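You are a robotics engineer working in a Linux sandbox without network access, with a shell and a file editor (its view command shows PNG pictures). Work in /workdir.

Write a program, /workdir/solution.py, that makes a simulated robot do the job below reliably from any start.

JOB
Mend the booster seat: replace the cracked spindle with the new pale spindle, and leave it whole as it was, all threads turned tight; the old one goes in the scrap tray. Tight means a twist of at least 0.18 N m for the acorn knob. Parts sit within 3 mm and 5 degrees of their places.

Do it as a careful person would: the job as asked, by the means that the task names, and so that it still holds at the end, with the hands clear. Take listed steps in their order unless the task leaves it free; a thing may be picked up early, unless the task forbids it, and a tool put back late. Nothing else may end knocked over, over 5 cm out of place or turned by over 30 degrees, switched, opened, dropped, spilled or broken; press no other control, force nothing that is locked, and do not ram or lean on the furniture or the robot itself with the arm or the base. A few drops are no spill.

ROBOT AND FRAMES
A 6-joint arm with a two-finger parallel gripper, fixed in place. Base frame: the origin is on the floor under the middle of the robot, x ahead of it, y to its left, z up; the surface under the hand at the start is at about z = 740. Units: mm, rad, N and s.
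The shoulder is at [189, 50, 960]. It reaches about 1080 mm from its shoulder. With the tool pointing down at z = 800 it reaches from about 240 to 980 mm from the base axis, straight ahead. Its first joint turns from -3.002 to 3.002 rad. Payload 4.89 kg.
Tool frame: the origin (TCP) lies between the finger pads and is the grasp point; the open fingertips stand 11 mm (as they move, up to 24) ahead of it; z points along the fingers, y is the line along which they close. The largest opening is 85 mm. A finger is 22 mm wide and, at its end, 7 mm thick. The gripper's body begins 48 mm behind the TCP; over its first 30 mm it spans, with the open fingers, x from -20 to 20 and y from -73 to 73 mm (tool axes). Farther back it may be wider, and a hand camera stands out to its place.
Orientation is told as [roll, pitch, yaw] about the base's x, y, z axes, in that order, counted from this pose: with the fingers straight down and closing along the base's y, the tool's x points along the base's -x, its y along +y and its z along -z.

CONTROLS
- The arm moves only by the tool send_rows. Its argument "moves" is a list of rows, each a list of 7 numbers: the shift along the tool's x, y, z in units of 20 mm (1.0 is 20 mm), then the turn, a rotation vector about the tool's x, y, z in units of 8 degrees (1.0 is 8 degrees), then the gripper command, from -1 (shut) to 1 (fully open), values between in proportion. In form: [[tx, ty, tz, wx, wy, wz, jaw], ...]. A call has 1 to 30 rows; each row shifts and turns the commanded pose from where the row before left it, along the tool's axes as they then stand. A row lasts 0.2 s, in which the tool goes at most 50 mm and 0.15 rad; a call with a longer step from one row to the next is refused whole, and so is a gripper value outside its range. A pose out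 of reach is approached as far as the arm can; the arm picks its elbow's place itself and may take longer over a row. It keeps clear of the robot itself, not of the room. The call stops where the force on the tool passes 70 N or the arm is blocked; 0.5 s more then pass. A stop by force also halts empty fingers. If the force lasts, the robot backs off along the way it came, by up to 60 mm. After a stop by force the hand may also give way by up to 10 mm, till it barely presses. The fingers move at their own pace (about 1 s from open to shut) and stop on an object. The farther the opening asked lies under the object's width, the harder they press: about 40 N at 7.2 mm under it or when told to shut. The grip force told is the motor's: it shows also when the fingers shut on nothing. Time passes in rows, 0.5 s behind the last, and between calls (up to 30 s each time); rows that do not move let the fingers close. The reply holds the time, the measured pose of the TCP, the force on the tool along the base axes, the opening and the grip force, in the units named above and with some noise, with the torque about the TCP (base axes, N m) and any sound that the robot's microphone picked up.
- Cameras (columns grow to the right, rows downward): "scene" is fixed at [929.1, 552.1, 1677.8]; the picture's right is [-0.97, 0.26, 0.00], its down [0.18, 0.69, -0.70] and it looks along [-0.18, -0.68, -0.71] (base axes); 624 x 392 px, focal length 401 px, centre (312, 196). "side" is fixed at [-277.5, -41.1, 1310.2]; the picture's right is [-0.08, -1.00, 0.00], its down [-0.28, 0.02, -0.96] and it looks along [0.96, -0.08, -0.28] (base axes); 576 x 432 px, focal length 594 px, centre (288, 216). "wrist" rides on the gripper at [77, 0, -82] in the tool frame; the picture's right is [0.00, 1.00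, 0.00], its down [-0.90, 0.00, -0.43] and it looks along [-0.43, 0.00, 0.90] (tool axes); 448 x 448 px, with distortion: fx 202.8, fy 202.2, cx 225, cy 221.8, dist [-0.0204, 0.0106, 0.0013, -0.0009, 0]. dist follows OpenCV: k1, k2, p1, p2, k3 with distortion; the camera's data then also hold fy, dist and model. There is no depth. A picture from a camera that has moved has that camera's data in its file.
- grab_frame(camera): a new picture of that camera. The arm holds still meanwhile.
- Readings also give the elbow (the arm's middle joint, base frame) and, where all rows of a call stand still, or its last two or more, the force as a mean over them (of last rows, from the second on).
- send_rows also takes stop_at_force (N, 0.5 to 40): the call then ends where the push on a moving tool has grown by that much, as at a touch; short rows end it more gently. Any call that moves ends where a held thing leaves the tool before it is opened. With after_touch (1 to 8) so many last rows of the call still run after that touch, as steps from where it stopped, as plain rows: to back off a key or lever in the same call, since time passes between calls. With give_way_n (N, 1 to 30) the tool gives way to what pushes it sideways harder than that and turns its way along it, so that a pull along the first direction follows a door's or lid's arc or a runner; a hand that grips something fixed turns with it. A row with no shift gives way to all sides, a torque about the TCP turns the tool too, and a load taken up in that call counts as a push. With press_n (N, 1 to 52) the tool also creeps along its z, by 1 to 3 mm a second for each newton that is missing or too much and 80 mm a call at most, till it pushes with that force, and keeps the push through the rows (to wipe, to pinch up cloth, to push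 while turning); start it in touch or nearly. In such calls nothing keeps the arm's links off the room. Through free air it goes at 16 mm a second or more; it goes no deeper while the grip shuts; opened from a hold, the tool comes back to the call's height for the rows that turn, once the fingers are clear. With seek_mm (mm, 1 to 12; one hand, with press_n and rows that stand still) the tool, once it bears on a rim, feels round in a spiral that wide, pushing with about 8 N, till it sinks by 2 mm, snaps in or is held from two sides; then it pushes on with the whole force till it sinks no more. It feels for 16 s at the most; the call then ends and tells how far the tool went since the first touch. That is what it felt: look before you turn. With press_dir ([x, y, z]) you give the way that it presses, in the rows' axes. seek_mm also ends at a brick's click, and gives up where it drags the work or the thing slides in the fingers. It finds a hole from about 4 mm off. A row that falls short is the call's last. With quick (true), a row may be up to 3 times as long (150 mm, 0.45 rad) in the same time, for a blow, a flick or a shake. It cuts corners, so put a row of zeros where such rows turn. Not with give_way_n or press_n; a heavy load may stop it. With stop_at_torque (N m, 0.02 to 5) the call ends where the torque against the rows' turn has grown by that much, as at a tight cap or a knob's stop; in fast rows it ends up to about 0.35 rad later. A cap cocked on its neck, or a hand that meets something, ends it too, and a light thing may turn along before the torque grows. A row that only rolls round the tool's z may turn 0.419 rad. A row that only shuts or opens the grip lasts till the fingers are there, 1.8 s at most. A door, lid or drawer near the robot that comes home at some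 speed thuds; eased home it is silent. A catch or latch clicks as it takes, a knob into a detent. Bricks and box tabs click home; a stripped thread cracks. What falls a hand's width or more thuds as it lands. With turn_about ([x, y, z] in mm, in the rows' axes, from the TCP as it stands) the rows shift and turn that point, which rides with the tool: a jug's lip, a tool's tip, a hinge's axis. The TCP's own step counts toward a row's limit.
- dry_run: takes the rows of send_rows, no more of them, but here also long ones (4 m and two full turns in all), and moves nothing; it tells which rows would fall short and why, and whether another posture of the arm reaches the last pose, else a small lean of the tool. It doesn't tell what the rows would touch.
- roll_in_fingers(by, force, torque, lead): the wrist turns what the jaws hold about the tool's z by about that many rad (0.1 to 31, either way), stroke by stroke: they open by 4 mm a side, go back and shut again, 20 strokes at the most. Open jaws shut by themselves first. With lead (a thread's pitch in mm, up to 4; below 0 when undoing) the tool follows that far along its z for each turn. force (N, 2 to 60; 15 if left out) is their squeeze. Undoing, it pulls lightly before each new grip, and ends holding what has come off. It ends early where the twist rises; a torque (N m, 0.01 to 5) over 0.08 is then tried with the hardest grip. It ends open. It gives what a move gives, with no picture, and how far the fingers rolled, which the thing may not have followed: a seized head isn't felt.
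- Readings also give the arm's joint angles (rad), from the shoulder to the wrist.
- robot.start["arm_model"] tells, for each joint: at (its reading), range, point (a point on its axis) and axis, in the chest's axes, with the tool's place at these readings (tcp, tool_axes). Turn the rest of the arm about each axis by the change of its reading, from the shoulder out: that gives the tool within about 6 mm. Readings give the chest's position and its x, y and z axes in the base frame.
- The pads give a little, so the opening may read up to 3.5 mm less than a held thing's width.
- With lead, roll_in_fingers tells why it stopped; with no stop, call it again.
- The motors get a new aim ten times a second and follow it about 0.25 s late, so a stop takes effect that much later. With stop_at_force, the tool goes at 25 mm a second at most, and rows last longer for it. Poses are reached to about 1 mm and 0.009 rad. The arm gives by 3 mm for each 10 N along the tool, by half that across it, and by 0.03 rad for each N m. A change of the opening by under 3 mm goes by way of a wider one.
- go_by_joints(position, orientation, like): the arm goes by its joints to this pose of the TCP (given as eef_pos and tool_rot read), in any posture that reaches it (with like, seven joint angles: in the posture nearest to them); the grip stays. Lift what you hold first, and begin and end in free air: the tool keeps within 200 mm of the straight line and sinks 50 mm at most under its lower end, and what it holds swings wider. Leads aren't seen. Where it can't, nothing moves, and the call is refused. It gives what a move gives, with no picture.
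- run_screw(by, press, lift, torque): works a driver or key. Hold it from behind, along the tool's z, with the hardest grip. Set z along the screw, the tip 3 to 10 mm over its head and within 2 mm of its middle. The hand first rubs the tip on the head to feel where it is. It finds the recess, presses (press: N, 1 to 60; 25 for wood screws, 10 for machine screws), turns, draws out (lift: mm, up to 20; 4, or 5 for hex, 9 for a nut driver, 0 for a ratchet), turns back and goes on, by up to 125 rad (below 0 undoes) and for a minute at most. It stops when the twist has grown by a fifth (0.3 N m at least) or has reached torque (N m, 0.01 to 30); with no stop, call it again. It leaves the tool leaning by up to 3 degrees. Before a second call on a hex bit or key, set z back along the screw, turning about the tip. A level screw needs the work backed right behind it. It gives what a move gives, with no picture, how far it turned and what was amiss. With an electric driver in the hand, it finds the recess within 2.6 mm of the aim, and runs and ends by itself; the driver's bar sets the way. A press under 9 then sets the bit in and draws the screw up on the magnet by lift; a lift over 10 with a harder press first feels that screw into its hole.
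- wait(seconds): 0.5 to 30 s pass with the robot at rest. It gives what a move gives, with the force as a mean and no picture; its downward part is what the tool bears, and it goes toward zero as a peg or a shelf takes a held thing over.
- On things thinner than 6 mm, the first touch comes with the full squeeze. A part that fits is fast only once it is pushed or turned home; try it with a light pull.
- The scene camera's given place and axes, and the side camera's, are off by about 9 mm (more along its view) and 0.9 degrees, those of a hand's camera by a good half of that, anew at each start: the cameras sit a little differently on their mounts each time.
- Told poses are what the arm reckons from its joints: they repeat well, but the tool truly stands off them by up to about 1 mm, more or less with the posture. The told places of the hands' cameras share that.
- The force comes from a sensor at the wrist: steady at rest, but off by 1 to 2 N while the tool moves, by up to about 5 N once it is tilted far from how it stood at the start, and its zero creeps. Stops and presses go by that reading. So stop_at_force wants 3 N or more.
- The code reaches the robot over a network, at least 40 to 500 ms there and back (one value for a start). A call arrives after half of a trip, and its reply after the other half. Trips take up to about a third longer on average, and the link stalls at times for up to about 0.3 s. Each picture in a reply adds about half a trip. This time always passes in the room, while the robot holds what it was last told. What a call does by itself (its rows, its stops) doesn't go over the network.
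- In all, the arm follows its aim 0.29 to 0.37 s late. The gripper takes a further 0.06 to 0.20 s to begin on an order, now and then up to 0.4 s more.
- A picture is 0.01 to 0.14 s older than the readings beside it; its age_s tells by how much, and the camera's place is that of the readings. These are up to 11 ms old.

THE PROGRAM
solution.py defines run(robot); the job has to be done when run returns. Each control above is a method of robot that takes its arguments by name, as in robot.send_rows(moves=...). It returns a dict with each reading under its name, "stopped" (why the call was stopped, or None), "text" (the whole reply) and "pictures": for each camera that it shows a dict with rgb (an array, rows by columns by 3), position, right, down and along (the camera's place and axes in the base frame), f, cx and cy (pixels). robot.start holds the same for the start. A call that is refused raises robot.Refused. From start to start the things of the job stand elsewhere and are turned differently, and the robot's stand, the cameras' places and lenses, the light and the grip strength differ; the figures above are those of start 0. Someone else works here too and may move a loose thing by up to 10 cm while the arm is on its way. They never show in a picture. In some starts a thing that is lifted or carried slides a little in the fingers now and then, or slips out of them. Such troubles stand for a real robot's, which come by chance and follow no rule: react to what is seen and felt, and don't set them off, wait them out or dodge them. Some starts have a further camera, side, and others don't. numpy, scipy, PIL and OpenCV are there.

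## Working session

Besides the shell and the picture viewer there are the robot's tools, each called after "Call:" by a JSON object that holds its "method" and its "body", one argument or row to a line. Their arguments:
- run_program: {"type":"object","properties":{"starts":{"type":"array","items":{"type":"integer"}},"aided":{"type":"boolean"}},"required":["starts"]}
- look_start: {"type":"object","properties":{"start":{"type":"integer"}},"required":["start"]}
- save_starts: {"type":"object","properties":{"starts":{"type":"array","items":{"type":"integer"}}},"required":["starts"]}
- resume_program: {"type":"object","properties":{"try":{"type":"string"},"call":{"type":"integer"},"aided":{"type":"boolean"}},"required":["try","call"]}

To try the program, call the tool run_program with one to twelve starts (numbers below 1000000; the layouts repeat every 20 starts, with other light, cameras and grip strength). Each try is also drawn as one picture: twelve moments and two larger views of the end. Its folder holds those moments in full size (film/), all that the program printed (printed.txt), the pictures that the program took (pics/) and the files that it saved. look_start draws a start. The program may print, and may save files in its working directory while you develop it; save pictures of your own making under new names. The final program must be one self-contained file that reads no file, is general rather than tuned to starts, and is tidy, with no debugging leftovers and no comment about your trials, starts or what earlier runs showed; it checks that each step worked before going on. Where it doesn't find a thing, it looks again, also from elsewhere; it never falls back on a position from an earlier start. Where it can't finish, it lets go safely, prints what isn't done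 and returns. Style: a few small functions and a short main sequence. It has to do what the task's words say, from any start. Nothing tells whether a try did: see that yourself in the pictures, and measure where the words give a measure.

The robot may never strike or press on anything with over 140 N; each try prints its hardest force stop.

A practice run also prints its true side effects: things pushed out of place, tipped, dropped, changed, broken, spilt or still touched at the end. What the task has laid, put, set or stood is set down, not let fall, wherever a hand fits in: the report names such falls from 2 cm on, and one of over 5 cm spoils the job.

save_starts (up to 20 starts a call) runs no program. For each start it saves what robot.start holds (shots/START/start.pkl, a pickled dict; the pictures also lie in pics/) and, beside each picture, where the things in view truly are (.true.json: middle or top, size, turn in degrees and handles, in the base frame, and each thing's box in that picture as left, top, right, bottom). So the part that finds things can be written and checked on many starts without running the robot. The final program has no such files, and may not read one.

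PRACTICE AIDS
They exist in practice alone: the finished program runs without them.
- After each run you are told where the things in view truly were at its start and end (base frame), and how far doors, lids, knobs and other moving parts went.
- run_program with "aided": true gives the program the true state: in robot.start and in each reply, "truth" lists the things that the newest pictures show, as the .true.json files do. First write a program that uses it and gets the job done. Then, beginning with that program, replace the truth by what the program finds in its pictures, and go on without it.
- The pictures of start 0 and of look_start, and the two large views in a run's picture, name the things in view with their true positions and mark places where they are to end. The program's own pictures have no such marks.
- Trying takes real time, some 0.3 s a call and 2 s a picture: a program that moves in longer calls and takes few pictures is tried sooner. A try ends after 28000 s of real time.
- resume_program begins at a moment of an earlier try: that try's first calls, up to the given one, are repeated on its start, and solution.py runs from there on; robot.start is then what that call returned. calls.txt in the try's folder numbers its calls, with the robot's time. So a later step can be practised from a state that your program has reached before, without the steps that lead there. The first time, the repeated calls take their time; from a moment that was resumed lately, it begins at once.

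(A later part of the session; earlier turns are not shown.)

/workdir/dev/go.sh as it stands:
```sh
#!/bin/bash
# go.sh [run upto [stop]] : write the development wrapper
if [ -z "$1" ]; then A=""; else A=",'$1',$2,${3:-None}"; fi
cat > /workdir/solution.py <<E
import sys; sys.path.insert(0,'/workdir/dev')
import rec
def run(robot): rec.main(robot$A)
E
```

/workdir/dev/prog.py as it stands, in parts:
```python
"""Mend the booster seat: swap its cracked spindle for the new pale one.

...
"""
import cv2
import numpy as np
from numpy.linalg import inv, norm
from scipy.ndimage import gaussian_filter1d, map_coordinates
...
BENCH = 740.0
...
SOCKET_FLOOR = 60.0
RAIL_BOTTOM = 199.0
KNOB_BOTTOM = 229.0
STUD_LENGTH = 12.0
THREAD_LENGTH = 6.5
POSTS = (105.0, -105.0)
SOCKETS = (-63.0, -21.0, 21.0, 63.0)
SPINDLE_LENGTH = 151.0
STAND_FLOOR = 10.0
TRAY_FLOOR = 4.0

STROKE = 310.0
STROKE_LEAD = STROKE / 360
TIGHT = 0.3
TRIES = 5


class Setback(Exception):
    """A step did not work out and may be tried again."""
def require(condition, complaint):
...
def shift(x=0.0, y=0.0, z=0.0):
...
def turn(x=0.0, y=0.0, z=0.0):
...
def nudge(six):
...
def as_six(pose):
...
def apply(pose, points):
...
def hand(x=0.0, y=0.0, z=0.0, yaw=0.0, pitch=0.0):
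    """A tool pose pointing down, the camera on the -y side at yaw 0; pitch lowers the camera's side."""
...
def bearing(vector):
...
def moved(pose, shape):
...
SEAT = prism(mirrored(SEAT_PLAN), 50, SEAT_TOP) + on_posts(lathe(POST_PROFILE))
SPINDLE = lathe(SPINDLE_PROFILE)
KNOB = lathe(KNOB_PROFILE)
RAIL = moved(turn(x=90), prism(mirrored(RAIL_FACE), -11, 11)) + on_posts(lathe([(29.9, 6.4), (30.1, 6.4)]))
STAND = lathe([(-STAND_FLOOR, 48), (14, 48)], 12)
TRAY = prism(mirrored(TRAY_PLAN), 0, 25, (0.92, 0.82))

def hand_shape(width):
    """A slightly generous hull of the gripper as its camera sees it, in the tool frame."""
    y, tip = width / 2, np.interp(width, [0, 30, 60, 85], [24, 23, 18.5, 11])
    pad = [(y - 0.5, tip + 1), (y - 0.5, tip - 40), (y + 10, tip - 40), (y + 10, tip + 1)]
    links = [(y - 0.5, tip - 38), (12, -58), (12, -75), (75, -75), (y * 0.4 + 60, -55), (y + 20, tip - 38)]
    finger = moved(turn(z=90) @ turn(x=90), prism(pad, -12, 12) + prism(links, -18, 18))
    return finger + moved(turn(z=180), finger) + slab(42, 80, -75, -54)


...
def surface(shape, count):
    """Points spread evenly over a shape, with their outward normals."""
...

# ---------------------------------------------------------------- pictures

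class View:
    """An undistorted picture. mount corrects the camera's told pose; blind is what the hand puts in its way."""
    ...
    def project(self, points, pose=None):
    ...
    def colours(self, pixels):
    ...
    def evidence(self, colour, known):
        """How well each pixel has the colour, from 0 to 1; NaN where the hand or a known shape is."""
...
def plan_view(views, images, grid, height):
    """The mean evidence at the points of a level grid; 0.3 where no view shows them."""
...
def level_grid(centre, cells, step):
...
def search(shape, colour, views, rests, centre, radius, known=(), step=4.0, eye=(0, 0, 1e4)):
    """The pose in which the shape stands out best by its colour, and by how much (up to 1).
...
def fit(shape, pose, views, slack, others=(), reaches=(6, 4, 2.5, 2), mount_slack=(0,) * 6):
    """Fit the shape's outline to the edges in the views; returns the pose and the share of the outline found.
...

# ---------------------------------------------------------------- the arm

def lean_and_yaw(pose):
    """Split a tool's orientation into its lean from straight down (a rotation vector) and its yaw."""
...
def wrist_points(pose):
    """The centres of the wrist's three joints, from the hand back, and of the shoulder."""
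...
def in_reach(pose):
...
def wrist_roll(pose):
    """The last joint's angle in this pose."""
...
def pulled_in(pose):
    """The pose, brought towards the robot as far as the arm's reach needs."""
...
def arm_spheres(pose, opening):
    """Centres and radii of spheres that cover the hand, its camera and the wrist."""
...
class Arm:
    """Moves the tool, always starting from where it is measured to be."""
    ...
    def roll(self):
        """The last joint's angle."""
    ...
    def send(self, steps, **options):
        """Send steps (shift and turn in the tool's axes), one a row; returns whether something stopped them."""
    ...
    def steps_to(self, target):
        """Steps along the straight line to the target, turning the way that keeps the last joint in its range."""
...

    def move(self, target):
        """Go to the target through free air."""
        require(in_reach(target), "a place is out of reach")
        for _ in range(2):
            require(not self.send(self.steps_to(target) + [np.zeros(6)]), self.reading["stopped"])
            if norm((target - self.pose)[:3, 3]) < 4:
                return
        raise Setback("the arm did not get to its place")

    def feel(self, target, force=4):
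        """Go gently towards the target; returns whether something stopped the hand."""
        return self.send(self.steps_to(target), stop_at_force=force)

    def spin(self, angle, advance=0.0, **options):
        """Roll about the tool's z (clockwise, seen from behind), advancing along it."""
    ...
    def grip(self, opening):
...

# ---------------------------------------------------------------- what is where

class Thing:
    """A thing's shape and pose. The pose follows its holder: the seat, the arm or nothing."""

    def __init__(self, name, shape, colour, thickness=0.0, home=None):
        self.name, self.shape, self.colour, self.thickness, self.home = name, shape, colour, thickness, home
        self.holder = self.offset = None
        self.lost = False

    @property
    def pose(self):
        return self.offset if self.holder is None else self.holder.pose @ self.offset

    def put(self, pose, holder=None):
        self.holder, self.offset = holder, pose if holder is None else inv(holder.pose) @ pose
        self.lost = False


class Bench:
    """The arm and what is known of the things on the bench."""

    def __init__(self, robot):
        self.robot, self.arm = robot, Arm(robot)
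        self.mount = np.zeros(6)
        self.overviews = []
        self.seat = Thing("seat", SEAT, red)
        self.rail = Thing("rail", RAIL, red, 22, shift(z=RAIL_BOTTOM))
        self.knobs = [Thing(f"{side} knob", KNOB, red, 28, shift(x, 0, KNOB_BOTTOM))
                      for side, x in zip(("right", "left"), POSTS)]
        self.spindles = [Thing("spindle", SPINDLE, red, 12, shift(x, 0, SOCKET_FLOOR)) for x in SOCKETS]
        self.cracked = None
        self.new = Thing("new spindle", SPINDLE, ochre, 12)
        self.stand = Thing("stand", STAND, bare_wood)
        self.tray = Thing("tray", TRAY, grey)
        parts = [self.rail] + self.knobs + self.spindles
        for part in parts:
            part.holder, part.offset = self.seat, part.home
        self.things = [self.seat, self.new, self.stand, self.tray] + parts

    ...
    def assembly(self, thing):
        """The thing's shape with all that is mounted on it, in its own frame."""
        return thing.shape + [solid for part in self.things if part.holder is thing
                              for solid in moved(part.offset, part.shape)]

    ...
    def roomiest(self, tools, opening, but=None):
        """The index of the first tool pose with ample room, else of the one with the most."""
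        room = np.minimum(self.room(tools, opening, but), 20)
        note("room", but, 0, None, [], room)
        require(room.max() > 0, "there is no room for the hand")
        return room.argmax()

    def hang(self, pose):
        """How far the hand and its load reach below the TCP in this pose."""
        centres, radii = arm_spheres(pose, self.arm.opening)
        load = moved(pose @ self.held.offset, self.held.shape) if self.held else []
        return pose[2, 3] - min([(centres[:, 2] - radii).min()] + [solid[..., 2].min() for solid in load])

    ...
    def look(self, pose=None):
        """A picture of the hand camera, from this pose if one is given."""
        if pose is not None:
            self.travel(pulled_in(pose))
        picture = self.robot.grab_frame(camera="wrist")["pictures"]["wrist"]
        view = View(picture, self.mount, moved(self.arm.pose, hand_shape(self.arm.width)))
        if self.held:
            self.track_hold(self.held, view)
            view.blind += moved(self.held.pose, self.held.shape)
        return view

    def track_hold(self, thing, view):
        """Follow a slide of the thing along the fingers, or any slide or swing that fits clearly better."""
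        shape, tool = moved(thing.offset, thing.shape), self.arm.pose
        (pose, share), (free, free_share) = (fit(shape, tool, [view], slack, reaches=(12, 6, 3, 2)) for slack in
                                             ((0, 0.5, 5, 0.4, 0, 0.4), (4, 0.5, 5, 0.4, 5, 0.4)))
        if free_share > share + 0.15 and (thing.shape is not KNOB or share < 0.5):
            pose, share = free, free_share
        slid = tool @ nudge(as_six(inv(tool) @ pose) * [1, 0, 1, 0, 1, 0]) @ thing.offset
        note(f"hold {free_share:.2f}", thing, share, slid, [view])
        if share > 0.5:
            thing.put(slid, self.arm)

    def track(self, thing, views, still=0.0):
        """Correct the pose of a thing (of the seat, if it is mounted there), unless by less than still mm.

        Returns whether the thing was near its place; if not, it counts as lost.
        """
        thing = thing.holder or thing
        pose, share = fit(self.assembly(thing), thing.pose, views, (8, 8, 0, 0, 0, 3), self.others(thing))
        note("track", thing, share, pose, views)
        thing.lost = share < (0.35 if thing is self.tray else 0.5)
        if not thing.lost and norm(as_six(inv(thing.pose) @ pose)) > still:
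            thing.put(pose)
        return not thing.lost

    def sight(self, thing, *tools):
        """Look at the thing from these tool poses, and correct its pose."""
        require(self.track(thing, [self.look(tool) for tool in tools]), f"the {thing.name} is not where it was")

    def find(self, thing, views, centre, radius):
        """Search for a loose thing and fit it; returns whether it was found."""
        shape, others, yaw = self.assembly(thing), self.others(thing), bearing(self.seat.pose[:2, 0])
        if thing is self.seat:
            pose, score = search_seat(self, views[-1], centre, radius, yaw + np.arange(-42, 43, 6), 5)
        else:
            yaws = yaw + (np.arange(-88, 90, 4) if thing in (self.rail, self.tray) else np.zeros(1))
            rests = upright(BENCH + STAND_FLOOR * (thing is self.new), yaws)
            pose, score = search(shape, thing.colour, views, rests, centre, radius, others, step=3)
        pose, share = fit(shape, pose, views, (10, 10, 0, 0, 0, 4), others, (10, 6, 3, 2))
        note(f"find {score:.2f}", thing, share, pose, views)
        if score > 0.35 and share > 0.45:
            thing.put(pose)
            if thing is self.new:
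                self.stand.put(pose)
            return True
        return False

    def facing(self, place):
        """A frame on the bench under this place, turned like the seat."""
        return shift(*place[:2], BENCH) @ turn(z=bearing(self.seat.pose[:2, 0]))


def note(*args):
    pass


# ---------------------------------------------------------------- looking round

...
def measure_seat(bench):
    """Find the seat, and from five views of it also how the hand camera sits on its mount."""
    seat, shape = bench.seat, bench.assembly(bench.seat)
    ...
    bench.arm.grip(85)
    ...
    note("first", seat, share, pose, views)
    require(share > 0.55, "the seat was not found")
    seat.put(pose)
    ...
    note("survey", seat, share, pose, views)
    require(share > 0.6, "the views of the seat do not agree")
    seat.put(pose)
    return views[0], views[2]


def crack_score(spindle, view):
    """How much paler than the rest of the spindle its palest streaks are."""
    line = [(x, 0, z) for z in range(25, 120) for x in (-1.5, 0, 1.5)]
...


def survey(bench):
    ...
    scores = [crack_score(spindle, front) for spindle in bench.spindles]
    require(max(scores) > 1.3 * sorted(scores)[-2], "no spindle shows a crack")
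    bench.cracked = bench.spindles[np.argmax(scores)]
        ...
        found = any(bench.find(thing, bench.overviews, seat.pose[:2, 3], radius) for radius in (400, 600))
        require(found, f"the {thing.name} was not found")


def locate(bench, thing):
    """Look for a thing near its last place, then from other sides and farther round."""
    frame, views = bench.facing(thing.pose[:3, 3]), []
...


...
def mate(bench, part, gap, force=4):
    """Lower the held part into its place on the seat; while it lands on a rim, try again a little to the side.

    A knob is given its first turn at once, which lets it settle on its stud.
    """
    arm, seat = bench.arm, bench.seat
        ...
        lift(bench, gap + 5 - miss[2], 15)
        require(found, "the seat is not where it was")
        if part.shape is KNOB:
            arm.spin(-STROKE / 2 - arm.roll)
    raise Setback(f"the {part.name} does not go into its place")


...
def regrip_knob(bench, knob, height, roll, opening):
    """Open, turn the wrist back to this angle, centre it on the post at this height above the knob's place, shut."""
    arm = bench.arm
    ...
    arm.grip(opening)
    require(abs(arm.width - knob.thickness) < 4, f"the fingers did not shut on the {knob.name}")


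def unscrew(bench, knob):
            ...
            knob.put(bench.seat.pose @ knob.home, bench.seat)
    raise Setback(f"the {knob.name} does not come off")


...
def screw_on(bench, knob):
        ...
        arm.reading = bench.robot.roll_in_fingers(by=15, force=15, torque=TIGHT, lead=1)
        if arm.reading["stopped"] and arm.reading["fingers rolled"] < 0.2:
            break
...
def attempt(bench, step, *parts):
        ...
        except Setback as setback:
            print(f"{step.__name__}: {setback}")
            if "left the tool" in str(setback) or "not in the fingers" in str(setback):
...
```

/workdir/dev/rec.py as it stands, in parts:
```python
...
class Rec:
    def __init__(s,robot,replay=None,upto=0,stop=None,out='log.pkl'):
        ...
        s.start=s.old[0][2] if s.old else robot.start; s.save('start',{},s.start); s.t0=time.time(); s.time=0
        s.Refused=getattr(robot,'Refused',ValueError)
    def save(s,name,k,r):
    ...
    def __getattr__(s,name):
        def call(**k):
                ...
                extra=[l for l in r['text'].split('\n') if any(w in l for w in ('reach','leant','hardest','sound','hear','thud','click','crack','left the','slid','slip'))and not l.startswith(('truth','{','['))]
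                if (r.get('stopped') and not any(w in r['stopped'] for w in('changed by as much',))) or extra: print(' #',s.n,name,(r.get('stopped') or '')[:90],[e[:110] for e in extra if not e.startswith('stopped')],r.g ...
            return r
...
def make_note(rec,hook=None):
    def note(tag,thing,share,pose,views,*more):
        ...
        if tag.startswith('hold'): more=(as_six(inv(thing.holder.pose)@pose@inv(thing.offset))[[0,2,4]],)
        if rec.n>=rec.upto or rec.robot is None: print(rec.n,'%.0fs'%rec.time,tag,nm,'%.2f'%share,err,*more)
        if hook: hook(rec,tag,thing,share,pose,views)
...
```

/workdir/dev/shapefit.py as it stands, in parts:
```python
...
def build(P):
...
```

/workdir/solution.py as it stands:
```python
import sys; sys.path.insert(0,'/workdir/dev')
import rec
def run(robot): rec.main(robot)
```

```bash
cd /workdir/dev; python3 - <<'E'
s=open('prog_v4.py').read()
head=s[:s.index('# ---------------------------------------------------------------- what is where')]
head=head.replace('''import cv2
import numpy as np
''','''from collections import namedtuple
from contextlib import suppress

import cv2
import numpy as np
''')
head=head.replace('''STUD_LENGTH = 12.0
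THREAD_LENGTH = 6.5
''','''STUD_LENGTH = 12.0
THREAD_LENGTH = 6.5  # also its number of turns
''')
head=head.replace('''STROKE = 310.0
STROKE_LEAD = STROKE / 360
TIGHT = 0.3
TRIES = 5
''','''STROKE = 310.0  # what the wrist turns with one grip
STROKE_LEAD = STROKE / 360
TIGHT = 0.3  # N m
TRIES = 6
''')
head=head.replace('''def hand_shape(width):''','''def lying(shape):
    """The pose of a part that lies on its side round the origin, with its top towards y and its -y side up."""
    length, height, slope = (151, 11, 2.7) if shape is SPINDLE else (35, 13.9, 0) if shape is KNOB else (50, 11, 0)
    return shift(0, -length / 2, height) @ turn(x=-90 - slope)


def hand_shape(width):''')
head=head.replace('''# ---------------------------------------------------------------- the arm
''','''def fit_level(shape, pose, views, others, reaches=(6, 4, 2.5, 2)):
    """Fit a shape that can only slide and turn on a level support."""
    frame = shift(*pose[:3, 3])
    fitted, share = fit(moved(inv(frame) @ pose, shape), frame, views, (8, 8, 0, 0, 0, 4), others, reaches)
    return fitted @ inv(frame) @ pose, share


# ---------------------------------------------------------------- the arm
''')
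head=head.replace('''    def move(self, target):
        """Go to the target through free air."""
        require(in_reach(target), "a place is out of reach")
        for _ in range(2):
            require(not self.send(self.steps_to(target) + [np.zeros(6)]), self.reading["stopped"])
''','''    def move(self, target, **options):
        """Go to the target through free air."""
        require(in_reach(target), "a place is out of reach")
        for _ in range(2):
            require(not self.send(self.steps_to(target) + [np.zeros(6)], **options), self.reading["stopped"])
''')
open('head.py','w').write(head)
E
cat > tail.py <<'E'
# ---------------------------------------------------------------- what is where

class Thing:
    """A thing's shape and pose. The pose follows its holder: the seat, the arm or nothing.

    home is a part's pose on the seat. A lost thing has to be looked for; a fallen one may lie in any way.
    """

    def __init__(self, name, shape, colour, home=None):
        self.name, self.shape, self.colour, self.home = name, shape, colour, home
        self.holder = self.offset = None
        self.lost = self.fallen = False

    @property
    def pose(self):
        return self.offset if self.holder is None else self.holder.pose @ self.offset

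    def put(self, pose, holder=None):
        self.holder, self.offset = holder, pose if holder is None else inv(holder.pose) @ pose
        self.lost, self.fallen = False, self.fallen and holder is None


class Bench:
    """The arm and what is known of the things on the bench."""

    def __init__(self, robot):
        self.robot, self.arm = robot, Arm(robot)
        self.mount = np.zeros(6)
        self.overviews, self.bad_spots = [], []
        self.seat = Thing("seat", SEAT, red)
        self.rail = Thing("rail", RAIL, red, shift(z=RAIL_BOTTOM))
        self.knobs = [Thing(f"{side} knob", KNOB, red, shift(x, 0, KNOB_BOTTOM))
                      for side, x in zip(("right", "left"), POSTS)]
        self.spindles = [Thing("spindle", SPINDLE, red, shift(x, 0, SOCKET_FLOOR)) for x in SOCKETS]
        self.cracked = None
        self.new = Thing("new spindle", SPINDLE, ochre)
        self.stand = Thing("stand", STAND, bare_wood)
        self.tray = Thing("tray", TRAY, grey)
        parts = [self.rail] + self.knobs + self.spindles
        for part in parts:
            part.holder, part.offset = self.seat, part.home
        self.things = [self.seat, self.new, self.stand, self.tray] + parts

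    @property
    def held(self):
        return next((thing for thing in self.things if thing.holder is self.arm), None)

    def assembly(self, thing):
        """The thing's shape with all that is mounted on it, in its own frame."""
        return thing.shape + [solid for part in self.things if part.holder is thing
                              for solid in moved(part.offset, part.shape)]

    def standing(self, but=None):
        """The things on the bench whose place is known, but for one thing and what is mounted on it."""
        return [thing for thing in self.things if thing.offset is not None and thing.holder is not self.arm
                and (but is None or but not in (thing, thing.holder))]

    def others(self, but=None, support=None):
        """The shapes that may hide this thing."""
        return [solid for thing in self.standing(but) if thing is not support
                for solid in moved(thing.pose, thing.shape)]

    def obstacles(self, but=None):
        return np.concatenate([apply(thing.pose, surface(thing.shape, 1500 if thing is self.seat else 200)[0])
                               for thing in self.standing(but)])

    def facing(self, place):
        """A frame on the bench under this place, turned like the seat."""
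        return shift(*place[:2], BENCH) @ turn(z=bearing(self.seat.pose[:2, 0]))

    def room(self, tools, opening, but=None):
        """For each tool pose, the room that hand and wrist have there and on the way in; below 0 if it is no use."""
        tree = cKDTree(self.obstacles(but))

        def gap(pose):
            centres, radii = arm_spheres(pose, opening)
            feasible = (in_reach(pose) and abs(wrist_roll(pose)) < 168 and norm(wrist_points(pose)[0][:2]) > 300
                        and (centres[:, 2] - radii)[radii > 20].min() > BENCH + 3)
            return (tree.query(centres)[0] - radii).min() if feasible else -99

        return np.array([min(gap(tool), gap(tool @ shift(z=-60)), gap(shift(z=40) @ tool @ shift(z=-60)))
                         for tool in tools])

    def roomiest(self, tools, opening, but=None):
        """The index of the first tool pose with ample room, else of the one with the most."""
        room = np.minimum(self.room(tools, opening, but), 20)
        note("room", but, 0, None, [], room)
        require(room.max() > 0, "there is no room for the hand")
        return room.argmax()

    def hang(self, pose):
        """How far the hand and its load reach below the TCP in this pose."""
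        centres, radii = arm_spheres(pose, self.arm.opening)
        load = moved(pose @ self.held.offset, self.held.shape) if self.held else []
        return pose[2, 3] - min([(centres[:, 2] - radii).min()] + [solid[..., 2].min() for solid in load])

    def travel(self, target):
        """Go to the target over the top of whatever stands near the way, and come down gently."""
        start = self.arm.pose
        points = self.obstacles()
        near = cKDTree(np.linspace(start[:2, 3], target[:2, 3], 20)).query(points[:, :2])[0] < 170
        height = points[near, 2].max(initial=BENCH + 50) + max(self.hang(start), self.hang(target)) + 35
        for pose in (start, target):
            if pose[2, 3] < height - 5:
                self.arm.move(pulled_in(shift(z=height - pose[2, 3]) @ pose))
                self.check_hold()
        self.arm.move(target, **({"stop_at_force": 12} if target[2, 3] < height - 30 else {}))
        self.check_hold()

    def lose(self, part):
        """Count the part as fallen from its last place."""
        part.put(self.facing(apply(part.pose, surface(part.shape, 50)[0]).mean(0)))
        part.lost = part.fallen = True

    def check_hold(self):
        part = self.held
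        if part and self.arm.width < 5:
            self.lose(part)
            raise Setback(f"the {part.name} has slipped out of the fingers")

    def look(self, pose=None):
        """A picture of the hand camera, from this pose if one is given."""
        if pose is not None:
            self.travel(pulled_in(pose))
        picture = self.robot.grab_frame(camera="wrist")["pictures"]["wrist"]
        view = View(picture, self.mount, moved(self.arm.pose, hand_shape(self.arm.width)))
        if self.held:
            self.track_hold(self.held, view)
            view.blind += moved(self.held.pose, self.held.shape)
        return view

    def track_hold(self, part, view):
        """Follow a slide of the part along the fingers, or any slide or swing that fits clearly better."""
        shape, tool = moved(part.offset, part.shape), self.arm.pose
        (pose, share), (free, free_share) = (fit(shape, tool, [view], slack, reaches=(12, 6, 3, 2)) for slack in
                                             ((0, 0.5, 5, 0.4, 0, 0.4), (4, 0.5, 5, 0.4, 5, 0.4)))
        if free_share > share + 0.15 and (part.shape is not KNOB or share < 0.5):
            pose, share = free, free_share
        slid = tool @ nudge(as_six(inv(tool) @ pose) * [1, 0, 1, 0, 1, 0]) @ part.offset
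        note(f"hold {free_share:.2f}", part, share, slid, [view])
        if share > 0.5:
            part.put(slid, self.arm)

    def track(self, thing, views, still=0.0):
        """Correct the pose of a thing (of the seat, if it is mounted there), unless by less than still mm.

        Returns whether the thing was near its place; if not, it counts as lost.
        """
        thing = thing.holder or thing
        pose, share = fit_level(self.assembly(thing), thing.pose, views, self.others(thing))
        note("track", thing, share, pose, views)
        thing.lost = share < (0.35 if thing is self.tray else 0.5)
        if not thing.lost and norm(as_six(inv(thing.pose) @ pose)) > still:
            thing.put(pose)
        return not thing.lost

    def sight(self, thing, *tools):
        """Look at the thing from these tool poses (None is where the hand is), and correct its pose."""
        require(self.track(thing, [self.look(tool) for tool in tools]), f"the {thing.name} is not where it was")


def note(*args):
    pass


# ---------------------------------------------------------------- looking round

def turned(height, yaws, rest=np.eye(4)):
    return [shift(z=height) @ turn(z=yaw) @ rest for yaw in yaws]


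def search_seat(bench, view, centre, radius, yaws, step):
    eye = view.pose[:3, 3] - [*centre[:2], 0]
    return search(bench.assembly(bench.seat), red, [view], turned(BENCH, yaws), centre, radius, step=step, eye=eye)


def guesses(bench, thing, views, centre, radius):
    """The likeliest pose for each way in which the thing may rest, with its score and its support."""
    yaw = bearing(bench.seat.pose[:2, 0])
    if thing is bench.seat:
        return [(*search_seat(bench, views[-1], centre, radius, yaw + np.arange(-42, 43, 6), 5), None)]
    yaws = yaw + (np.arange(-88, 90, 4) if thing in (bench.rail, bench.tray) else np.zeros(1))
    ways = [(turned(BENCH + STAND_FLOOR * (thing is bench.new), yaws), None)]
    if thing.fallen:
        ways += [(turned(BENCH, sector, lying(thing.shape)), None) for sector in np.arange(0, 360, 5).reshape(6, -1)]
    return [(*search(thing.shape, thing.colour, views, rests, centre, radius, bench.others(thing, support), 3), support)
            for rests, support in ways]


def find(bench, thing, views, centre, radius):
    """Search the views for a loose thing and fit it; returns whether it was found."""
    best, best_share = None, 0.45
    for pose, score, support in guesses(bench, thing, views, centre, radius):
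        pose, share = fit_level(bench.assembly(thing), pose, views, bench.others(thing, support), (10, 6, 3, 2))
        note(f"find {score:.2f}", thing, share, pose, views)
        if score > 0.4 and share > best_share:
            best, best_share = pose, share
    if best is not None:
        thing.put(best)
        if thing is bench.new and not thing.fallen:
            bench.stand.put(best)
    return best is not None


def locate(bench, thing):
    """Look for a thing near its last place, then from other sides and farther round."""
    frame, views = bench.facing(thing.pose[:3, 3]), []
    height = {bench.seat: 380, bench.new: 310, bench.tray: 320}.get(thing, 220)
    needed = 2 if thing is bench.tray or thing.fallen else 1
    if thing is bench.new and not thing.fallen:
        bench.stand.offset = None
    for x, y, radius in ((0, 0, 130), (120, -40, 140), (-120, -40, 200), (0, -100, 300), (0, 100, 300)):
        views.append(bench.look(frame @ hand(x, y - (height - 250) * 0.9, height)))
        if len(views) >= needed and find(bench, thing, views, frame[:2, 3], radius):
            return
    thing.fallen = thing.home is not None
    raise Setback(f"the {thing.name} was not found")


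def measure_seat(bench):
    """Find the seat, and from five views of it also how the hand camera sits on its mount."""
    seat, shape = bench.seat, bench.assembly(bench.seat)
    scene = View(bench.robot.grab_frame(camera="scene")["pictures"]["scene"])
    seat.put(search_seat(bench, scene, (550, 0), 700, range(0, 360, 10), 8)[0])
    bench.arm.grip(85)
    frame, yaws = seat.pose, bearing(seat.pose[:2, 0]) + np.arange(-42, 43, 6)
    mount_slack = (5, 5, 8, 0.7, 0.7, 0.7)
    for x, y in ((0, -110), (120, -140), (-120, -140), (0, -220)):
        bench.mount[:] = 0
        views = [bench.look(frame @ hand(x, y, 380))]
        pose = search_seat(bench, views[0], frame[:2, 3], 160, yaws, 5)[0]
        pose, share = fit(shape, pose, views, (20, 20, 0, 0, 0, 5), (), (14, 10, 6, 3), mount_slack)
        note("first", seat, share, pose, views)
        if share > 0.55:
            break
    require(share > 0.55, "the seat was not found")
    seat.put(pose)
    for place in (hand(-30, -10, 320, -90), hand(0, -90, 295, 0, 35), hand(30, -10, 320, 90), hand(60, 30, 320, 145)):
        views.append(bench.look(seat.pose @ place))
    pose, share = fit(shape, seat.pose, views, (20, 20, 2, 0, 0, 5), (), (10, 6, 4, 2.5, 2), mount_slack)
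    note("survey", seat, share, pose, views)
    require(share > 0.6, "the views of the seat do not agree")
    seat.put(pose)
    return views[0], views[2]


def crack_score(spindle, view):
    """How much paler than the rest of the spindle its palest streaks are."""
    line = [(x, 0, z) for z in range(25, 120) for x in (-1.5, 0, 1.5)]
    green = view.colours(view.project(apply(spindle.pose, line)))[:, 1]
    return np.percentile(green, 93) / np.median(green)


def find_crack(bench, view):
    """The spindle with the pale crack; where the view leaves doubt, from further ones."""
    for x in (-60, 60, 0, None):
        scores = [crack_score(spindle, view) for spindle in bench.spindles]
        note("crack", None, 0, None, [], np.round(scores, 2).tolist())
        if max(scores) > 1.3 * sorted(scores)[-2]:
            return bench.spindles[np.argmax(scores)]
        require(x is not None, "no spindle shows a crack")
        view = bench.look(bench.seat.pose @ hand(x, -80, 240, 0, 40))


def free_spot(bench, part, rests):
    """One of these rests for the held part on bare bench, beside the seat, with room for the hand."""
    seat, views, step = bench.seat, bench.overviews, 10
    grid, known = level_grid(seat.pose[:3, 3], 60, step), bench.others()
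    bare = cv2.GaussianBlur(plan_view(views, [view.evidence(bare_wood, known) for view in views], grid, BENCH), (0, 0), 1)
    behind_front = (grid - seat.pose[:2, 3]) @ seat.pose[:2, 1] > -225
    room = step * cv2.distanceTransform(np.uint8((bare > 0.55) & behind_front), cv2.DIST_L2, 5)
    room = np.minimum(room, cKDTree([*bench.obstacles()[:, :2], *bench.bad_spots]).query(grid)[0])
    cost = norm(grid - apply(seat.pose, [0, -80, 0])[:2], axis=2) + 0.5 * norm(grid, axis=2)
    spots = []
    for rest in rests:
        pose = bench.facing((0, 0)) @ rest
        cells = np.rint(apply(pose, surface(part.shape, 30)[0])[:, :2] / step).astype(int)
        least = np.min([np.roll(room, -cell, (0, 1)) for cell in cells], 0)
        fits = (least > 50) & (norm(grid, axis=2) > 400)
        spots += zip((cost - 2 * np.minimum(least, 90))[fits], [shift(*place) @ pose for place in grid[fits]])
    spots = [spot for _, spot in sorted(spots, key=lambda entry: entry[0])]
    for first in range(0, min(len(spots), 1500), 50):
        some = spots[first:first + 50]
        roomy = bench.room([spot @ inv(part.offset) for spot in some], 50) > 20
        if roomy.any():
            return some[roomy.argmax()]
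    raise Setback(f"there is no room for the {part.name}")


# ---------------------------------------------------------------- handling parts

# The tool's pose on the part, the part's width there, the length of the way in, and whether the grasp only serves to
# set the part down in a better way.
Grasp = namedtuple("Grasp", "pose width approach interim", defaults=[30, False])

KNOB_GRASP = Grasp(hand(z=32), 28)
RAIL_GRASP = Grasp(hand(z=44, yaw=90), 22)
TOP_GRASP = Grasp(hand(z=135), 12, 42)
SIDE_GRASP = Grasp(hand(z=115, pitch=60) @ shift(z=-11), 12)
HOPS = ((0, 0), (1.3, 0), (-1.3, 0), (0, 1.3), (0, -1.3), (2.6, 0), (-2.6, 0))


def ways_to_take(part):
    """Grasps for a loose part, each with the turn about the part's own axis at which it is used."""
    if part.pose[2, 2] > 0.5 and part.shape is RAIL:
        return [(RAIL_GRASP._replace(pose=RAIL_GRASP.pose @ turn(z=flip)), 0) for flip in (0, 180)]
    if part.pose[2, 2] > 0.5:
        return [(KNOB_GRASP if part.shape is KNOB else TOP_GRASP, yaw) for yaw in (0, 45, -45, 90, -90, 135, -135, 180)]
    if part.shape is RAIL:
        return [(Grasp(shift(z=24.8) @ turn(x=90) @ hand(z=11, yaw=yaw), 50), 0) for yaw in (90, -90)]
    if part.shape is KNOB:
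        return [(Grasp(hand(z=17, yaw=yaw, pitch=pitch) @ shift(z=-17), 28, interim=True), 0)
                for yaw, pitch in ((180, -52), (0, 38), (0, 90), (180, -90))]
    return [(Grasp(hand(z=z, yaw=yaw, pitch=pitch) @ shift(z=-depth), 14, interim=pitch != 65), 0)
            for z, yaw, pitch, depth in ((90, 0, 65, 23.5), (70, 0, 93, 18), (70, 180, -93, 18))]


def reach_for(bench, part, grasp):
    """Bring the open hand along its z to the grasp, and see that the part is still there."""
    arm, tool = bench.arm, part.pose @ grasp.pose
    arm.move(tool @ shift(z=-grasp.approach - 3))
    arm.move(tool @ shift(z=-grasp.approach))
    require(not arm.feel(tool, 5), f"the fingers met something on their way to the {part.name}")
    there = bench.track(part, [bench.look()], 3) and norm((part.pose @ grasp.pose - tool)[:3, 3]) < 2.5
    require(there, f"the {part.name} is not between the fingers")


def take(bench, part, grasp):
    """Reach for the part and shut the fingers on it."""
    arm = bench.arm
    if arm.opening != grasp.width + 20:
        arm.grip(grasp.width + 20)
    reach_for(bench, part, grasp)
    arm.grip(0)
    require(abs(arm.width - grasp.width) < 4, f"the fingers did not shut on the {part.name}")
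    x, _, z = (inv(arm.pose) @ part.pose @ grasp.pose)[:3, 3]
    part.put(arm.pose @ shift(x, 0, z) @ inv(grasp.pose), arm)


def lift(bench, height, force):
    """Draw the held part straight up; returns whether it came."""
    stuck = bench.arm.feel(shift(z=height) @ bench.arm.pose, force)
    bench.check_hold()
    return not stuck


def draw_out(bench, height, holder):
    """Lift the held part out of its place, or leave it there if it sticks."""
    part, tool = bench.held, bench.arm.pose
    if not lift(bench, height, 8):
        bench.arm.feel(tool, 8)
        part.put(holder.pose @ part.home if holder else part.pose, holder)
        raise Setback(f"the {part.name} does not come out")


def lower(bench, goal, gap, force=4):
    """Lower the held part onto the goal pose from gap above it; returns how high above it the part stopped."""
    part = bench.held
    tool = goal @ inv(part.offset)
    for height in (gap + 5, gap + 2, gap):
        bench.arm.move(shift(z=height) @ tool)
    bench.arm.feel(shift(z=-10) @ tool, force)
    bench.check_hold()
    note("lowered", part, (part.pose - goal)[2, 3], part.pose, [])
    return (part.pose - goal)[2, 3]


def mate(bench, part, gap, force=4):
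    """Lower the held part into its place on the seat; while it lands on a rim, try again a little to the side.

    A knob is given its first turn at once, which lets it settle on its stud.
    """
    arm, seat = bench.arm, bench.seat
    rest = THREAD_LENGTH - STROKE_LEAD / 2 if part.shape is KNOB else 0
    for x, y in HOPS:
        goal = shift(*apply(turn(z=lean_and_yaw(arm.pose)[1]), [x, y, 0])) @ seat.pose @ part.home
        if part.shape is KNOB:
            goal = goal @ turn(z=bearing(part.pose[:2, 0]) - bearing(goal[:2, 0]))
        if lower(bench, goal, gap, force) > rest - 3 and part.shape is KNOB:
            arm.spin(STROKE, press_n=3)
        found = bench.track(seat, [bench.look()], 2)
        miss = apply(inv(seat.pose @ part.home) @ part.pose, [0, 0, 0])
        note("mate", part, 0, None, [], miss)
        if norm(miss[:2]) < 5 and abs(miss[2] - rest) < 3:
            return
        if part.shape is KNOB:
            arm.spin(-STROKE / 2 - arm.roll, -1)
        lift(bench, gap + 5 - miss[2], 15)
        require(found, "the seat is not where it was")
    raise Setback(f"the {part.name} does not go into its place")


def release(bench, pose, holder, clearance, retreat=50):
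    """Let go of the held part, which rests at the pose, and draw the hand back."""
    arm = bench.arm
    bench.held.put(pose, holder)
    arm.grip(round(arm.width) + clearance)
    arm.move(arm.pose @ shift(z=-retreat))


def park(bench, part):
    """Set the held part down on the bench, upright if it can stand and the grasp allows it."""
    pitch = np.degrees(np.arccos(np.clip(-part.offset[2, 2], -1, 1)))
    yaws = (0, -45, -85) if part.shape is RAIL else (0,) if pitch < 20 else (0, 90, -90)
    part.fallen = part.shape is SPINDLE or pitch > 70
    rests = turned(0, np.subtract(yaws, 180), lying(part.shape)) if part.fallen else turned(0, yaws)
    spot = free_spot(bench, part, rests)
    bench.look(shift(z=30) @ spot @ inv(part.offset))
    if abs(lower(bench, spot, 12)) > 9:
        bench.bad_spots.append(spot[:2, 3])
        raise Setback(f"the {part.name} did not come down on the bench")
    release(bench, spot, None, 20)


def pick_up(bench, part):
    """Take a loose part from the side that leaves the hand most room; returns the grasp."""
    bench.arm.grip(60)
    locate(bench, part)
    ways = ways_to_take(part)
    opening = ways[0][0].width + 20
    grasp, yaw = ways[bench.roomiest([part.pose @ turn(z=yaw) @ grasp.pose for grasp, yaw in ways], opening, part)]
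    part.put(part.pose @ turn(z=yaw))
    hovers = [part.pose @ grasp.pose @ shift(z=-60)]
    if grasp is TOP_GRASP:
        sides = [hovers[0] @ turn(z=angle) for angle in (90, -90)]
        hovers.insert(0, sides[bench.roomiest(sides, opening, part)])
    bench.arm.grip(opening)
    bench.sight(part, *hovers)
    take(bench, part, grasp)
    if grasp is TOP_GRASP:
        draw_out(bench, 22, None)
    return grasp


def fetch(bench, part):
    """Get the part into the hand as it is needed on the seat, setting it down in between where it lies badly."""
    for _ in range(3):
        if bench.held is part:
            park(bench, part)
        if not pick_up(bench, part).interim:
            return
    raise Setback(f"the {part.name} cannot be taken in the right way")


def back_off(bench):
    """Get clear of whatever the hand may touch."""
    arm = bench.arm
    arm.grip(arm.opening)
    with suppress(Setback):
        bench.check_hold()
    if bench.held:
        arm.feel(shift(z=40) @ arm.pose, 10)
    else:
        arm.grip(max(arm.opening, min(round(arm.width) + 14, 85)))
        arm.feel(arm.pose @ shift(z=-50), 10)


def let_go(bench):
    """Set down what the hand still holds, and get clear."""
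    arm, part = bench.arm, bench.held
    with suppress(Setback):
        back_off(bench)
        if bench.held is bench.new and -part.offset[2, 2] > 0.9:
            bench.travel(shift(z=40) @ bench.stand.pose @ inv(part.offset))
        elif bench.held:
            park(bench, part)
    if bench.held:
        arm.feel(shift(z=BENCH - arm.pose[2, 3]) @ arm.pose)
        part.put(part.pose)
        back_off(bench)


# ---------------------------------------------------------------- the knobs' threads

def regrip_knob(bench, knob, height, roll, opening):
    """Open, turn the wrist back to this angle, centre it on the post at this height above the knob's place, shut."""
    arm = bench.arm
    arm.grip(38)
    arm.spin(roll - arm.roll)
    place = bench.seat.pose @ shift(z=height) @ knob.home @ KNOB_GRASP.pose
    tool = shift(*place[:3, 3]) @ turn(z=lean_and_yaw(arm.pose)[1]) @ turn(y=180)
    miss = as_six(inv(arm.pose) @ tool)
    if norm(miss[:3]) > 0.8 or norm(miss[3:]) > 0.6:
        arm.send([miss])
    arm.grip(opening)
    if arm.width < opening + 2:
        bench.lose(knob)
    require(abs(arm.width - KNOB_GRASP.width) < 4, f"the fingers did not shut on the {knob.name}")


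def unscrew(bench, knob):
    """Turn the knob off its post, and end holding it."""
    arm = bench.arm
    arm.grip(38)
    bench.sight(knob, knob.pose @ hand(0, 20, 80))
    reach_for(bench, knob, KNOB_GRASP._replace(approach=26))
    for stroke in range(16):
        free = (stroke + 1) * STROKE_LEAD > THREAD_LENGTH
        regrip_knob(bench, knob, min(stroke * STROKE_LEAD, THREAD_LENGTH), STROKE / 2, 0 if free or not stroke else 23)
        arm.spin(-STROKE, -STROKE_LEAD)
        if free:
            knob.put(arm.pose @ inv(KNOB_GRASP.pose), arm)
            if lift(bench, 12, 4):
                arm.spin(-arm.roll, -6)
                return
            knob.put(bench.seat.pose @ knob.home, bench.seat)
    raise Setback(f"the {knob.name} does not come off")


def tighten(bench, knob):
    """Turn a started knob down; it has to go the thread's length and then hold the twist without giving."""
    arm, angle = bench.arm, STROKE
    for stroke in range(1, 6):
        regrip_knob(bench, knob, THREAD_LENGTH - stroke * STROKE_LEAD, -STROKE / 2, 23)
        stopped = arm.spin(STROKE, press_n=3, stop_at_torque=0.25)
        angle += arm.roll + STROKE / 2
        if stopped:
            break
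    regrip_knob(bench, knob, 0, 0, 23)
    for _ in range(4):
        arm.reading, arm.opening = bench.robot.roll_in_fingers(by=15, force=15, torque=TIGHT, lead=1), 42
        rolled = np.degrees(arm.reading["fingers rolled"])
        angle += rolled
        tight = "torque" in (arm.reading["stopped"] or "") and rolled < 10
        if tight:
            break
    note("turns", knob, angle / 360, None, [])
    require(tight and angle / 360 > THREAD_LENGTH - 2, f"the {knob.name} does not run home")
    arm.move(arm.pose @ shift(z=-30))


# ---------------------------------------------------------------- the steps of the job

def survey(bench):
    seat = bench.seat
    overview, front = measure_seat(bench)
    bench.cracked = find_crack(bench, front)
    bench.cracked.name, bench.new.home = "cracked spindle", bench.cracked.home
    bench.overviews = [overview] + [bench.look(seat.pose @ hand(x, y, 380)) for x, y in ((200, -130), (370, -110))]
    for thing in (bench.tray, bench.new):
        if not find(bench, thing, bench.overviews, seat.pose[:2, 3], 400):
            bench.overviews += [bench.look(seat.pose @ hand(x, y, 380)) for x, y in ((-250, -110), (250, 30))]
            require(find(bench, thing, bench.overviews, seat.pose[:2, 3], 600), f"the {thing.name} was not found")


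def take_off_knobs(bench):
    for knob in bench.knobs:
        if knob.holder is bench.seat:
            unscrew(bench, knob)
        if bench.held is knob:
            park(bench, knob)


def take_off_rail(bench):
    rail, seat = bench.rail, bench.seat
    if rail.holder is seat:
        bench.arm.grip(60)
        bench.sight(rail, rail.pose @ RAIL_GRASP.pose @ shift(z=-60))
        take(bench, rail, RAIL_GRASP)
        draw_out(bench, 80, seat)
        bench.sight(seat, None)
    if bench.held is rail:
        park(bench, rail)


def pull_cracked_spindle(bench):
    arm, seat, spindle = bench.arm, bench.seat, bench.cracked
    arm.grip(60)
    bench.sight(spindle, spindle.pose @ shift(y=-70) @ SIDE_GRASP.pose)
    take(bench, spindle, SIDE_GRASP)
    draw_out(bench, 32, seat)
    arm.move(seat.pose @ shift(y=-70) @ inv(seat.pose) @ arm.pose)


def lay_in_tray(bench, spindle):
    """Lay the held spindle along the tray, foot first."""
    arm, tray = bench.arm, bench.tray
    locate(bench, tray)
    tools = [shift(0, -lean / 4, TRAY_FLOOR + 20) @ turn(x=lean) @ turn(z=yaw) @ turn(x=-80)
             @ shift(z=-SPINDLE_LENGTH / 2) @ inv(spindle.offset) for lean in (0, 15, -15, 30, -30) for yaw in (90, -90)]
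    tool = tools[bench.roomiest([tray.pose @ tool for tool in tools], 24, tray)]
    bench.sight(tray, tray.pose @ shift(z=60) @ tool)
    arm.move(tray.pose @ shift(z=20) @ tool)
    arm.feel(tray.pose @ shift(z=-25) @ tool, 3)
    bench.check_hold()
    bench.sight(tray, None)
    release(bench, spindle.pose, None, 12, 60)


def in_tray(bench):
    """Whether the picture shows a spindle's worth of dark wood inside the tray."""
    tray, step = bench.tray, 2
    view = bench.look(bench.facing(tray.pose[:3, 3]) @ hand(0, 0, 230))
    require(bench.track(tray, [view]), "the tray is not where it was")
    grid = np.dstack(np.meshgrid(np.arange(-92, 93, step), np.arange(-42, 43, step))) @ tray.pose[:2, :2].T
    wood = plan_view([view], [view.evidence(red, ())], grid + tray.pose[:2, 3], BENCH + TRAY_FLOOR + 8) > 0.5
    note("in tray", None, wood.sum() * step ** 2, None, [])
    return wood.sum() * step ** 2 > 900


def scrap_cracked_spindle(bench):
    spindle = bench.cracked
    if spindle.holder is bench.seat:
        pull_cracked_spindle(bench)
    elif bench.held is not spindle:
        if in_tray(bench):
            return
        pick_up(bench, spindle)
    lay_in_tray(bench, spindle)
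    if not in_tray(bench):
        bench.lose(spindle)
        raise Setback("the cracked spindle is not in the tray")


def insert_new_spindle(bench):
    seat, spindle = bench.seat, bench.new
    if spindle.holder is seat:
        return
    if bench.held is not spindle:
        fetch(bench, spindle)
    bench.travel(seat.pose @ shift(0, -60, 45) @ spindle.home @ inv(spindle.offset))
    bench.arm.move(seat.pose @ shift(z=34) @ spindle.home @ inv(spindle.offset))
    bench.sight(seat, None)
    mate(bench, spindle, 18)
    release(bench, seat.pose @ spindle.home, seat, 15)


def put_on_rail(bench):
    seat, rail = bench.seat, bench.rail
    if rail.holder is seat:
        return
    if bench.held is not rail:
        fetch(bench, rail)
    bench.sight(seat, seat.pose @ shift(0, -45, 76) @ rail.home @ inv(rail.offset))
    bench.arm.move(seat.pose @ shift(z=70) @ rail.home @ inv(rail.offset))
    bench.sight(seat, None)
    mate(bench, rail, 46, 5)
    release(bench, seat.pose @ rail.home, seat, 22)


def screw_on(bench, knob):
    arm, seat = bench.arm, bench.seat
    if knob.holder is seat:
        unscrew(bench, knob)
    fetch(bench, knob)
    views = [bench.look(seat.pose @ shift(z=30) @ knob.home @ inv(knob.offset))]
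    arm.spin(-STROKE / 2 - arm.roll)
    require(bench.track(seat, views + [bench.look()]), "the seat is not where it was")
    mate(bench, knob, STUD_LENGTH + 3.5, 3)
    knob.put(seat.pose @ knob.home, seat)
    tighten(bench, knob)


def screw_on_left_knob(bench):
    screw_on(bench, bench.knobs[1])


def screw_on_right_knob(bench):
    screw_on(bench, bench.knobs[0])


def check_the_seat(bench):
    """See from two sides that each part sits in its place."""
    seat = bench.seat
    bench.arm.grip(85)
    views = [bench.look(seat.pose @ hand(x, -110, 300, 0, 35)) for x in (60, -60)]
    require(bench.track(seat, views), "the seat is not where it was")
    for part in bench.things:
        if part.holder is seat:
            slack = (0, 0, 0, 2, 2, 0) if part.shape is SPINDLE else (0, 0, 4, 0, 0, 0)
            pose, share = fit(part.shape, part.pose, views, slack, bench.others(part))
            miss = as_six(inv(part.pose) @ pose)
            note("inspect", part, share, pose, views, miss)
            require(share > 0.45 and miss[2] < 3 and norm(miss[3:]) < 5, f"the {part.name} is not in its place")


def attempt(bench, step):
    """Do a step; after a setback get clear, find again what was lost, and go on with it."""
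    for number in range(TRIES):
        try:
            if number:
                bench.seat.lost |= bool(bench.arm.reading["stopped"] and bench.overviews)
                back_off(bench)
            for thing in bench.things:
                if thing.lost:
                    locate(bench, thing)
            step(bench)
            return True
        except (Setback, bench.robot.Refused) as setback:
            print(f"{step.__name__}: {setback}")
    return False


def run(robot):
    bench = Bench(robot)
    steps = [survey, take_off_knobs, take_off_rail, scrap_cracked_spindle, insert_new_spindle, put_on_rail,
             screw_on_left_knob, screw_on_right_knob, check_the_seat]
    while steps and attempt(bench, steps[0]):
        steps.pop(0)
    if steps:
        let_go(bench)
        print("Not done:", ", ".join(step.__name__.replace("_", " ") for step in steps))
    else:
        print("The seat is mended and the cracked spindle lies in the tray.")
E
cat head.py tail.py > prog.py; rm head.py tail.py
python3 - <<'E'
s=open('/workdir/dev/rec.py').read()
s=s.replace("if rec.n>=rec.upto or rec.robot is None: print(rec.n,'%.0fs'%rec.time,tag,nm,'%.2f'%share,err,*more)","if rec.n>=rec.upto or rec.robot is None: print(rec.n,'%.0fs'%rec.time,tag,nm,'%.2f'%share,err,*more,file=rec.notes or sys.stdout,flush=True)")
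s=s.replace("s.Refused=getattr","s.notes=open('notes.txt','w') if out else None\n        s.Refused=getattr")
s=s.replace("if (r.get('stopped') and not any(w in r['stopped'] for w in('changed by as much',)))","if (r.get('stopped') and not any(w in r['stopped'] for w in('changed by as much','torque asked')))")
open('/workdir/dev/rec.py','w').write(s)
E
cat > build.py <<'E'
# build.py : prog.py without its note() lines -> ../solution.py
import re
s=open('/workdir/dev/prog.py').read()
s=s.replace('def note(*args):\n    pass\n\n\n','')
s=re.sub(r'^ *note\(.*\)\n','',s,flags=re.M)
assert 'note(' not in s
compile(s,'solution.py','exec'); open('/workdir/solution.py','w').write(s); print(s.count('\n'),'lines, longest',max(map(len,s.split('\n'))))
E
python3 -c "import prog"; python3 -m pyflakes prog.py 2>&1 | head; ./go.sh; cp prog.py prog_v5.py
```

```text
python3.13: No module named pyflakes
```

```bash
cd /workdir/dev; python3 - <<'E'
s=open('prog.py').read()
def rep(a,b):
    global s
    assert s.count(a)==1,(s.count(a),a)
    s=s.replace(a,b)
rep('''    def travel(self, target):
        """Go to the target over the top of whatever stands near the way, and come down gently."""
        start = self.arm.pose
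        points = self.obstacles()
        near = cKDTree(np.linspace(start[:2, 3], target[:2, 3], 20)).query(points[:, :2])[0] < 170
        height = points[near, 2].max(initial=BENCH + 50) + max(self.hang(start), self.hang(target)) + 35
''','''    def clear_height(self, start, target):
        """The height of the TCP at which hand and load pass over whatever stands near the way."""
        points = self.obstacles()
        near = cKDTree(np.linspace(start[:2, 3], target[:2, 3], 20)).query(points[:, :2])[0] < 170
        return points[near, 2].max(initial=BENCH + 50) + max(self.hang(start), self.hang(target)) + 35

    def aloft(self, pose):
        """The pose, raised if need be over what stands near it."""
        pose = pulled_in(pose)
        return shift(z=max(0, self.clear_height(pose, pose) - pose[2, 3])) @ pose

    def travel(self, target):
        """Go to the target over the top of things, and come down gently."""
        start = self.arm.pose
        height = self.clear_height(start, target)
''')
rep('''        views.append(bench.look(frame @ hand(x, y - (height - 250) * 0.9, height)))
        if len(views) >= needed and find(bench, thing, views, frame[:2, 3], radius):
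            return
''','''        views.append(bench.look(bench.aloft(frame @ hand(x, y - max(0, height - 250) * 0.9, height))))
        if len(views) >= needed and find(bench, thing, views, frame[:2, 3], radius):
            return
        if thing.fallen and len(views) == 2 and back_in_place(bench, thing):
            return
''')
rep('''def locate(bench, thing):''','''def back_in_place(bench, part):
    """Whether a fallen part has come down in its place on the seat."""
    home = bench.seat.pose @ part.home
    views = [bench.look(bench.aloft(bench.facing(home[:3, 3]) @ hand(x, -110, 300, 0, 35))) for x in (50, -50)]
    pose, share = fit(part.shape, home, views, (0, 0, 4, 0, 0, 0), bench.others(part), (10, 6, 3, 2))
    note("home", part, share, pose, views)
    taken = any(other.holder is bench.seat and other.home is part.home for other in bench.things)
    if share > 0.55 and not taken:
        part.put(home, bench.seat)
    return part.holder is bench.seat


def locate(bench, thing):''')
rep('''    part.fallen = part.shape is SPINDLE or pitch > 70
    rests = turned(0, np.subtract(yaws, 180), lying(part.shape)) if part.fallen else turned(0, yaws)
    spot = free_spot(bench, part, rests)
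''','''    lies = part.shape is SPINDLE or pitch > 70
    spot = free_spot(bench, part, turned(0, np.subtract(yaws, 180), lying(part.shape)) if lies else turned(0, yaws))
''')
rep('''    release(bench, spot, None, 20)
''','''    release(bench, spot, None, 20)
    part.fallen = lies
''')
rep('''    if arm.width < opening + 2:
        bench.lose(knob)
    require(abs(arm.width - KNOB_GRASP.width) < 4, f"the fingers did not shut on the {knob.name}")
''','''    if abs(arm.width - KNOB_GRASP.width) > 4:
        bench.lose(knob)
        raise Setback(f"the fingers did not shut on the {knob.name}")
''')
rep('''arm.reading["fingers rolled"])''','''arm.reading.get("fingers rolled", 0))''')
rep('''hand(0, 0, 230))''','''hand(0, -40, 230))''')
open('prog.py','w').write(s)
E
python3 -c "import prog"; cp prog.py prog_v5.py
```

```text
(no output)
```

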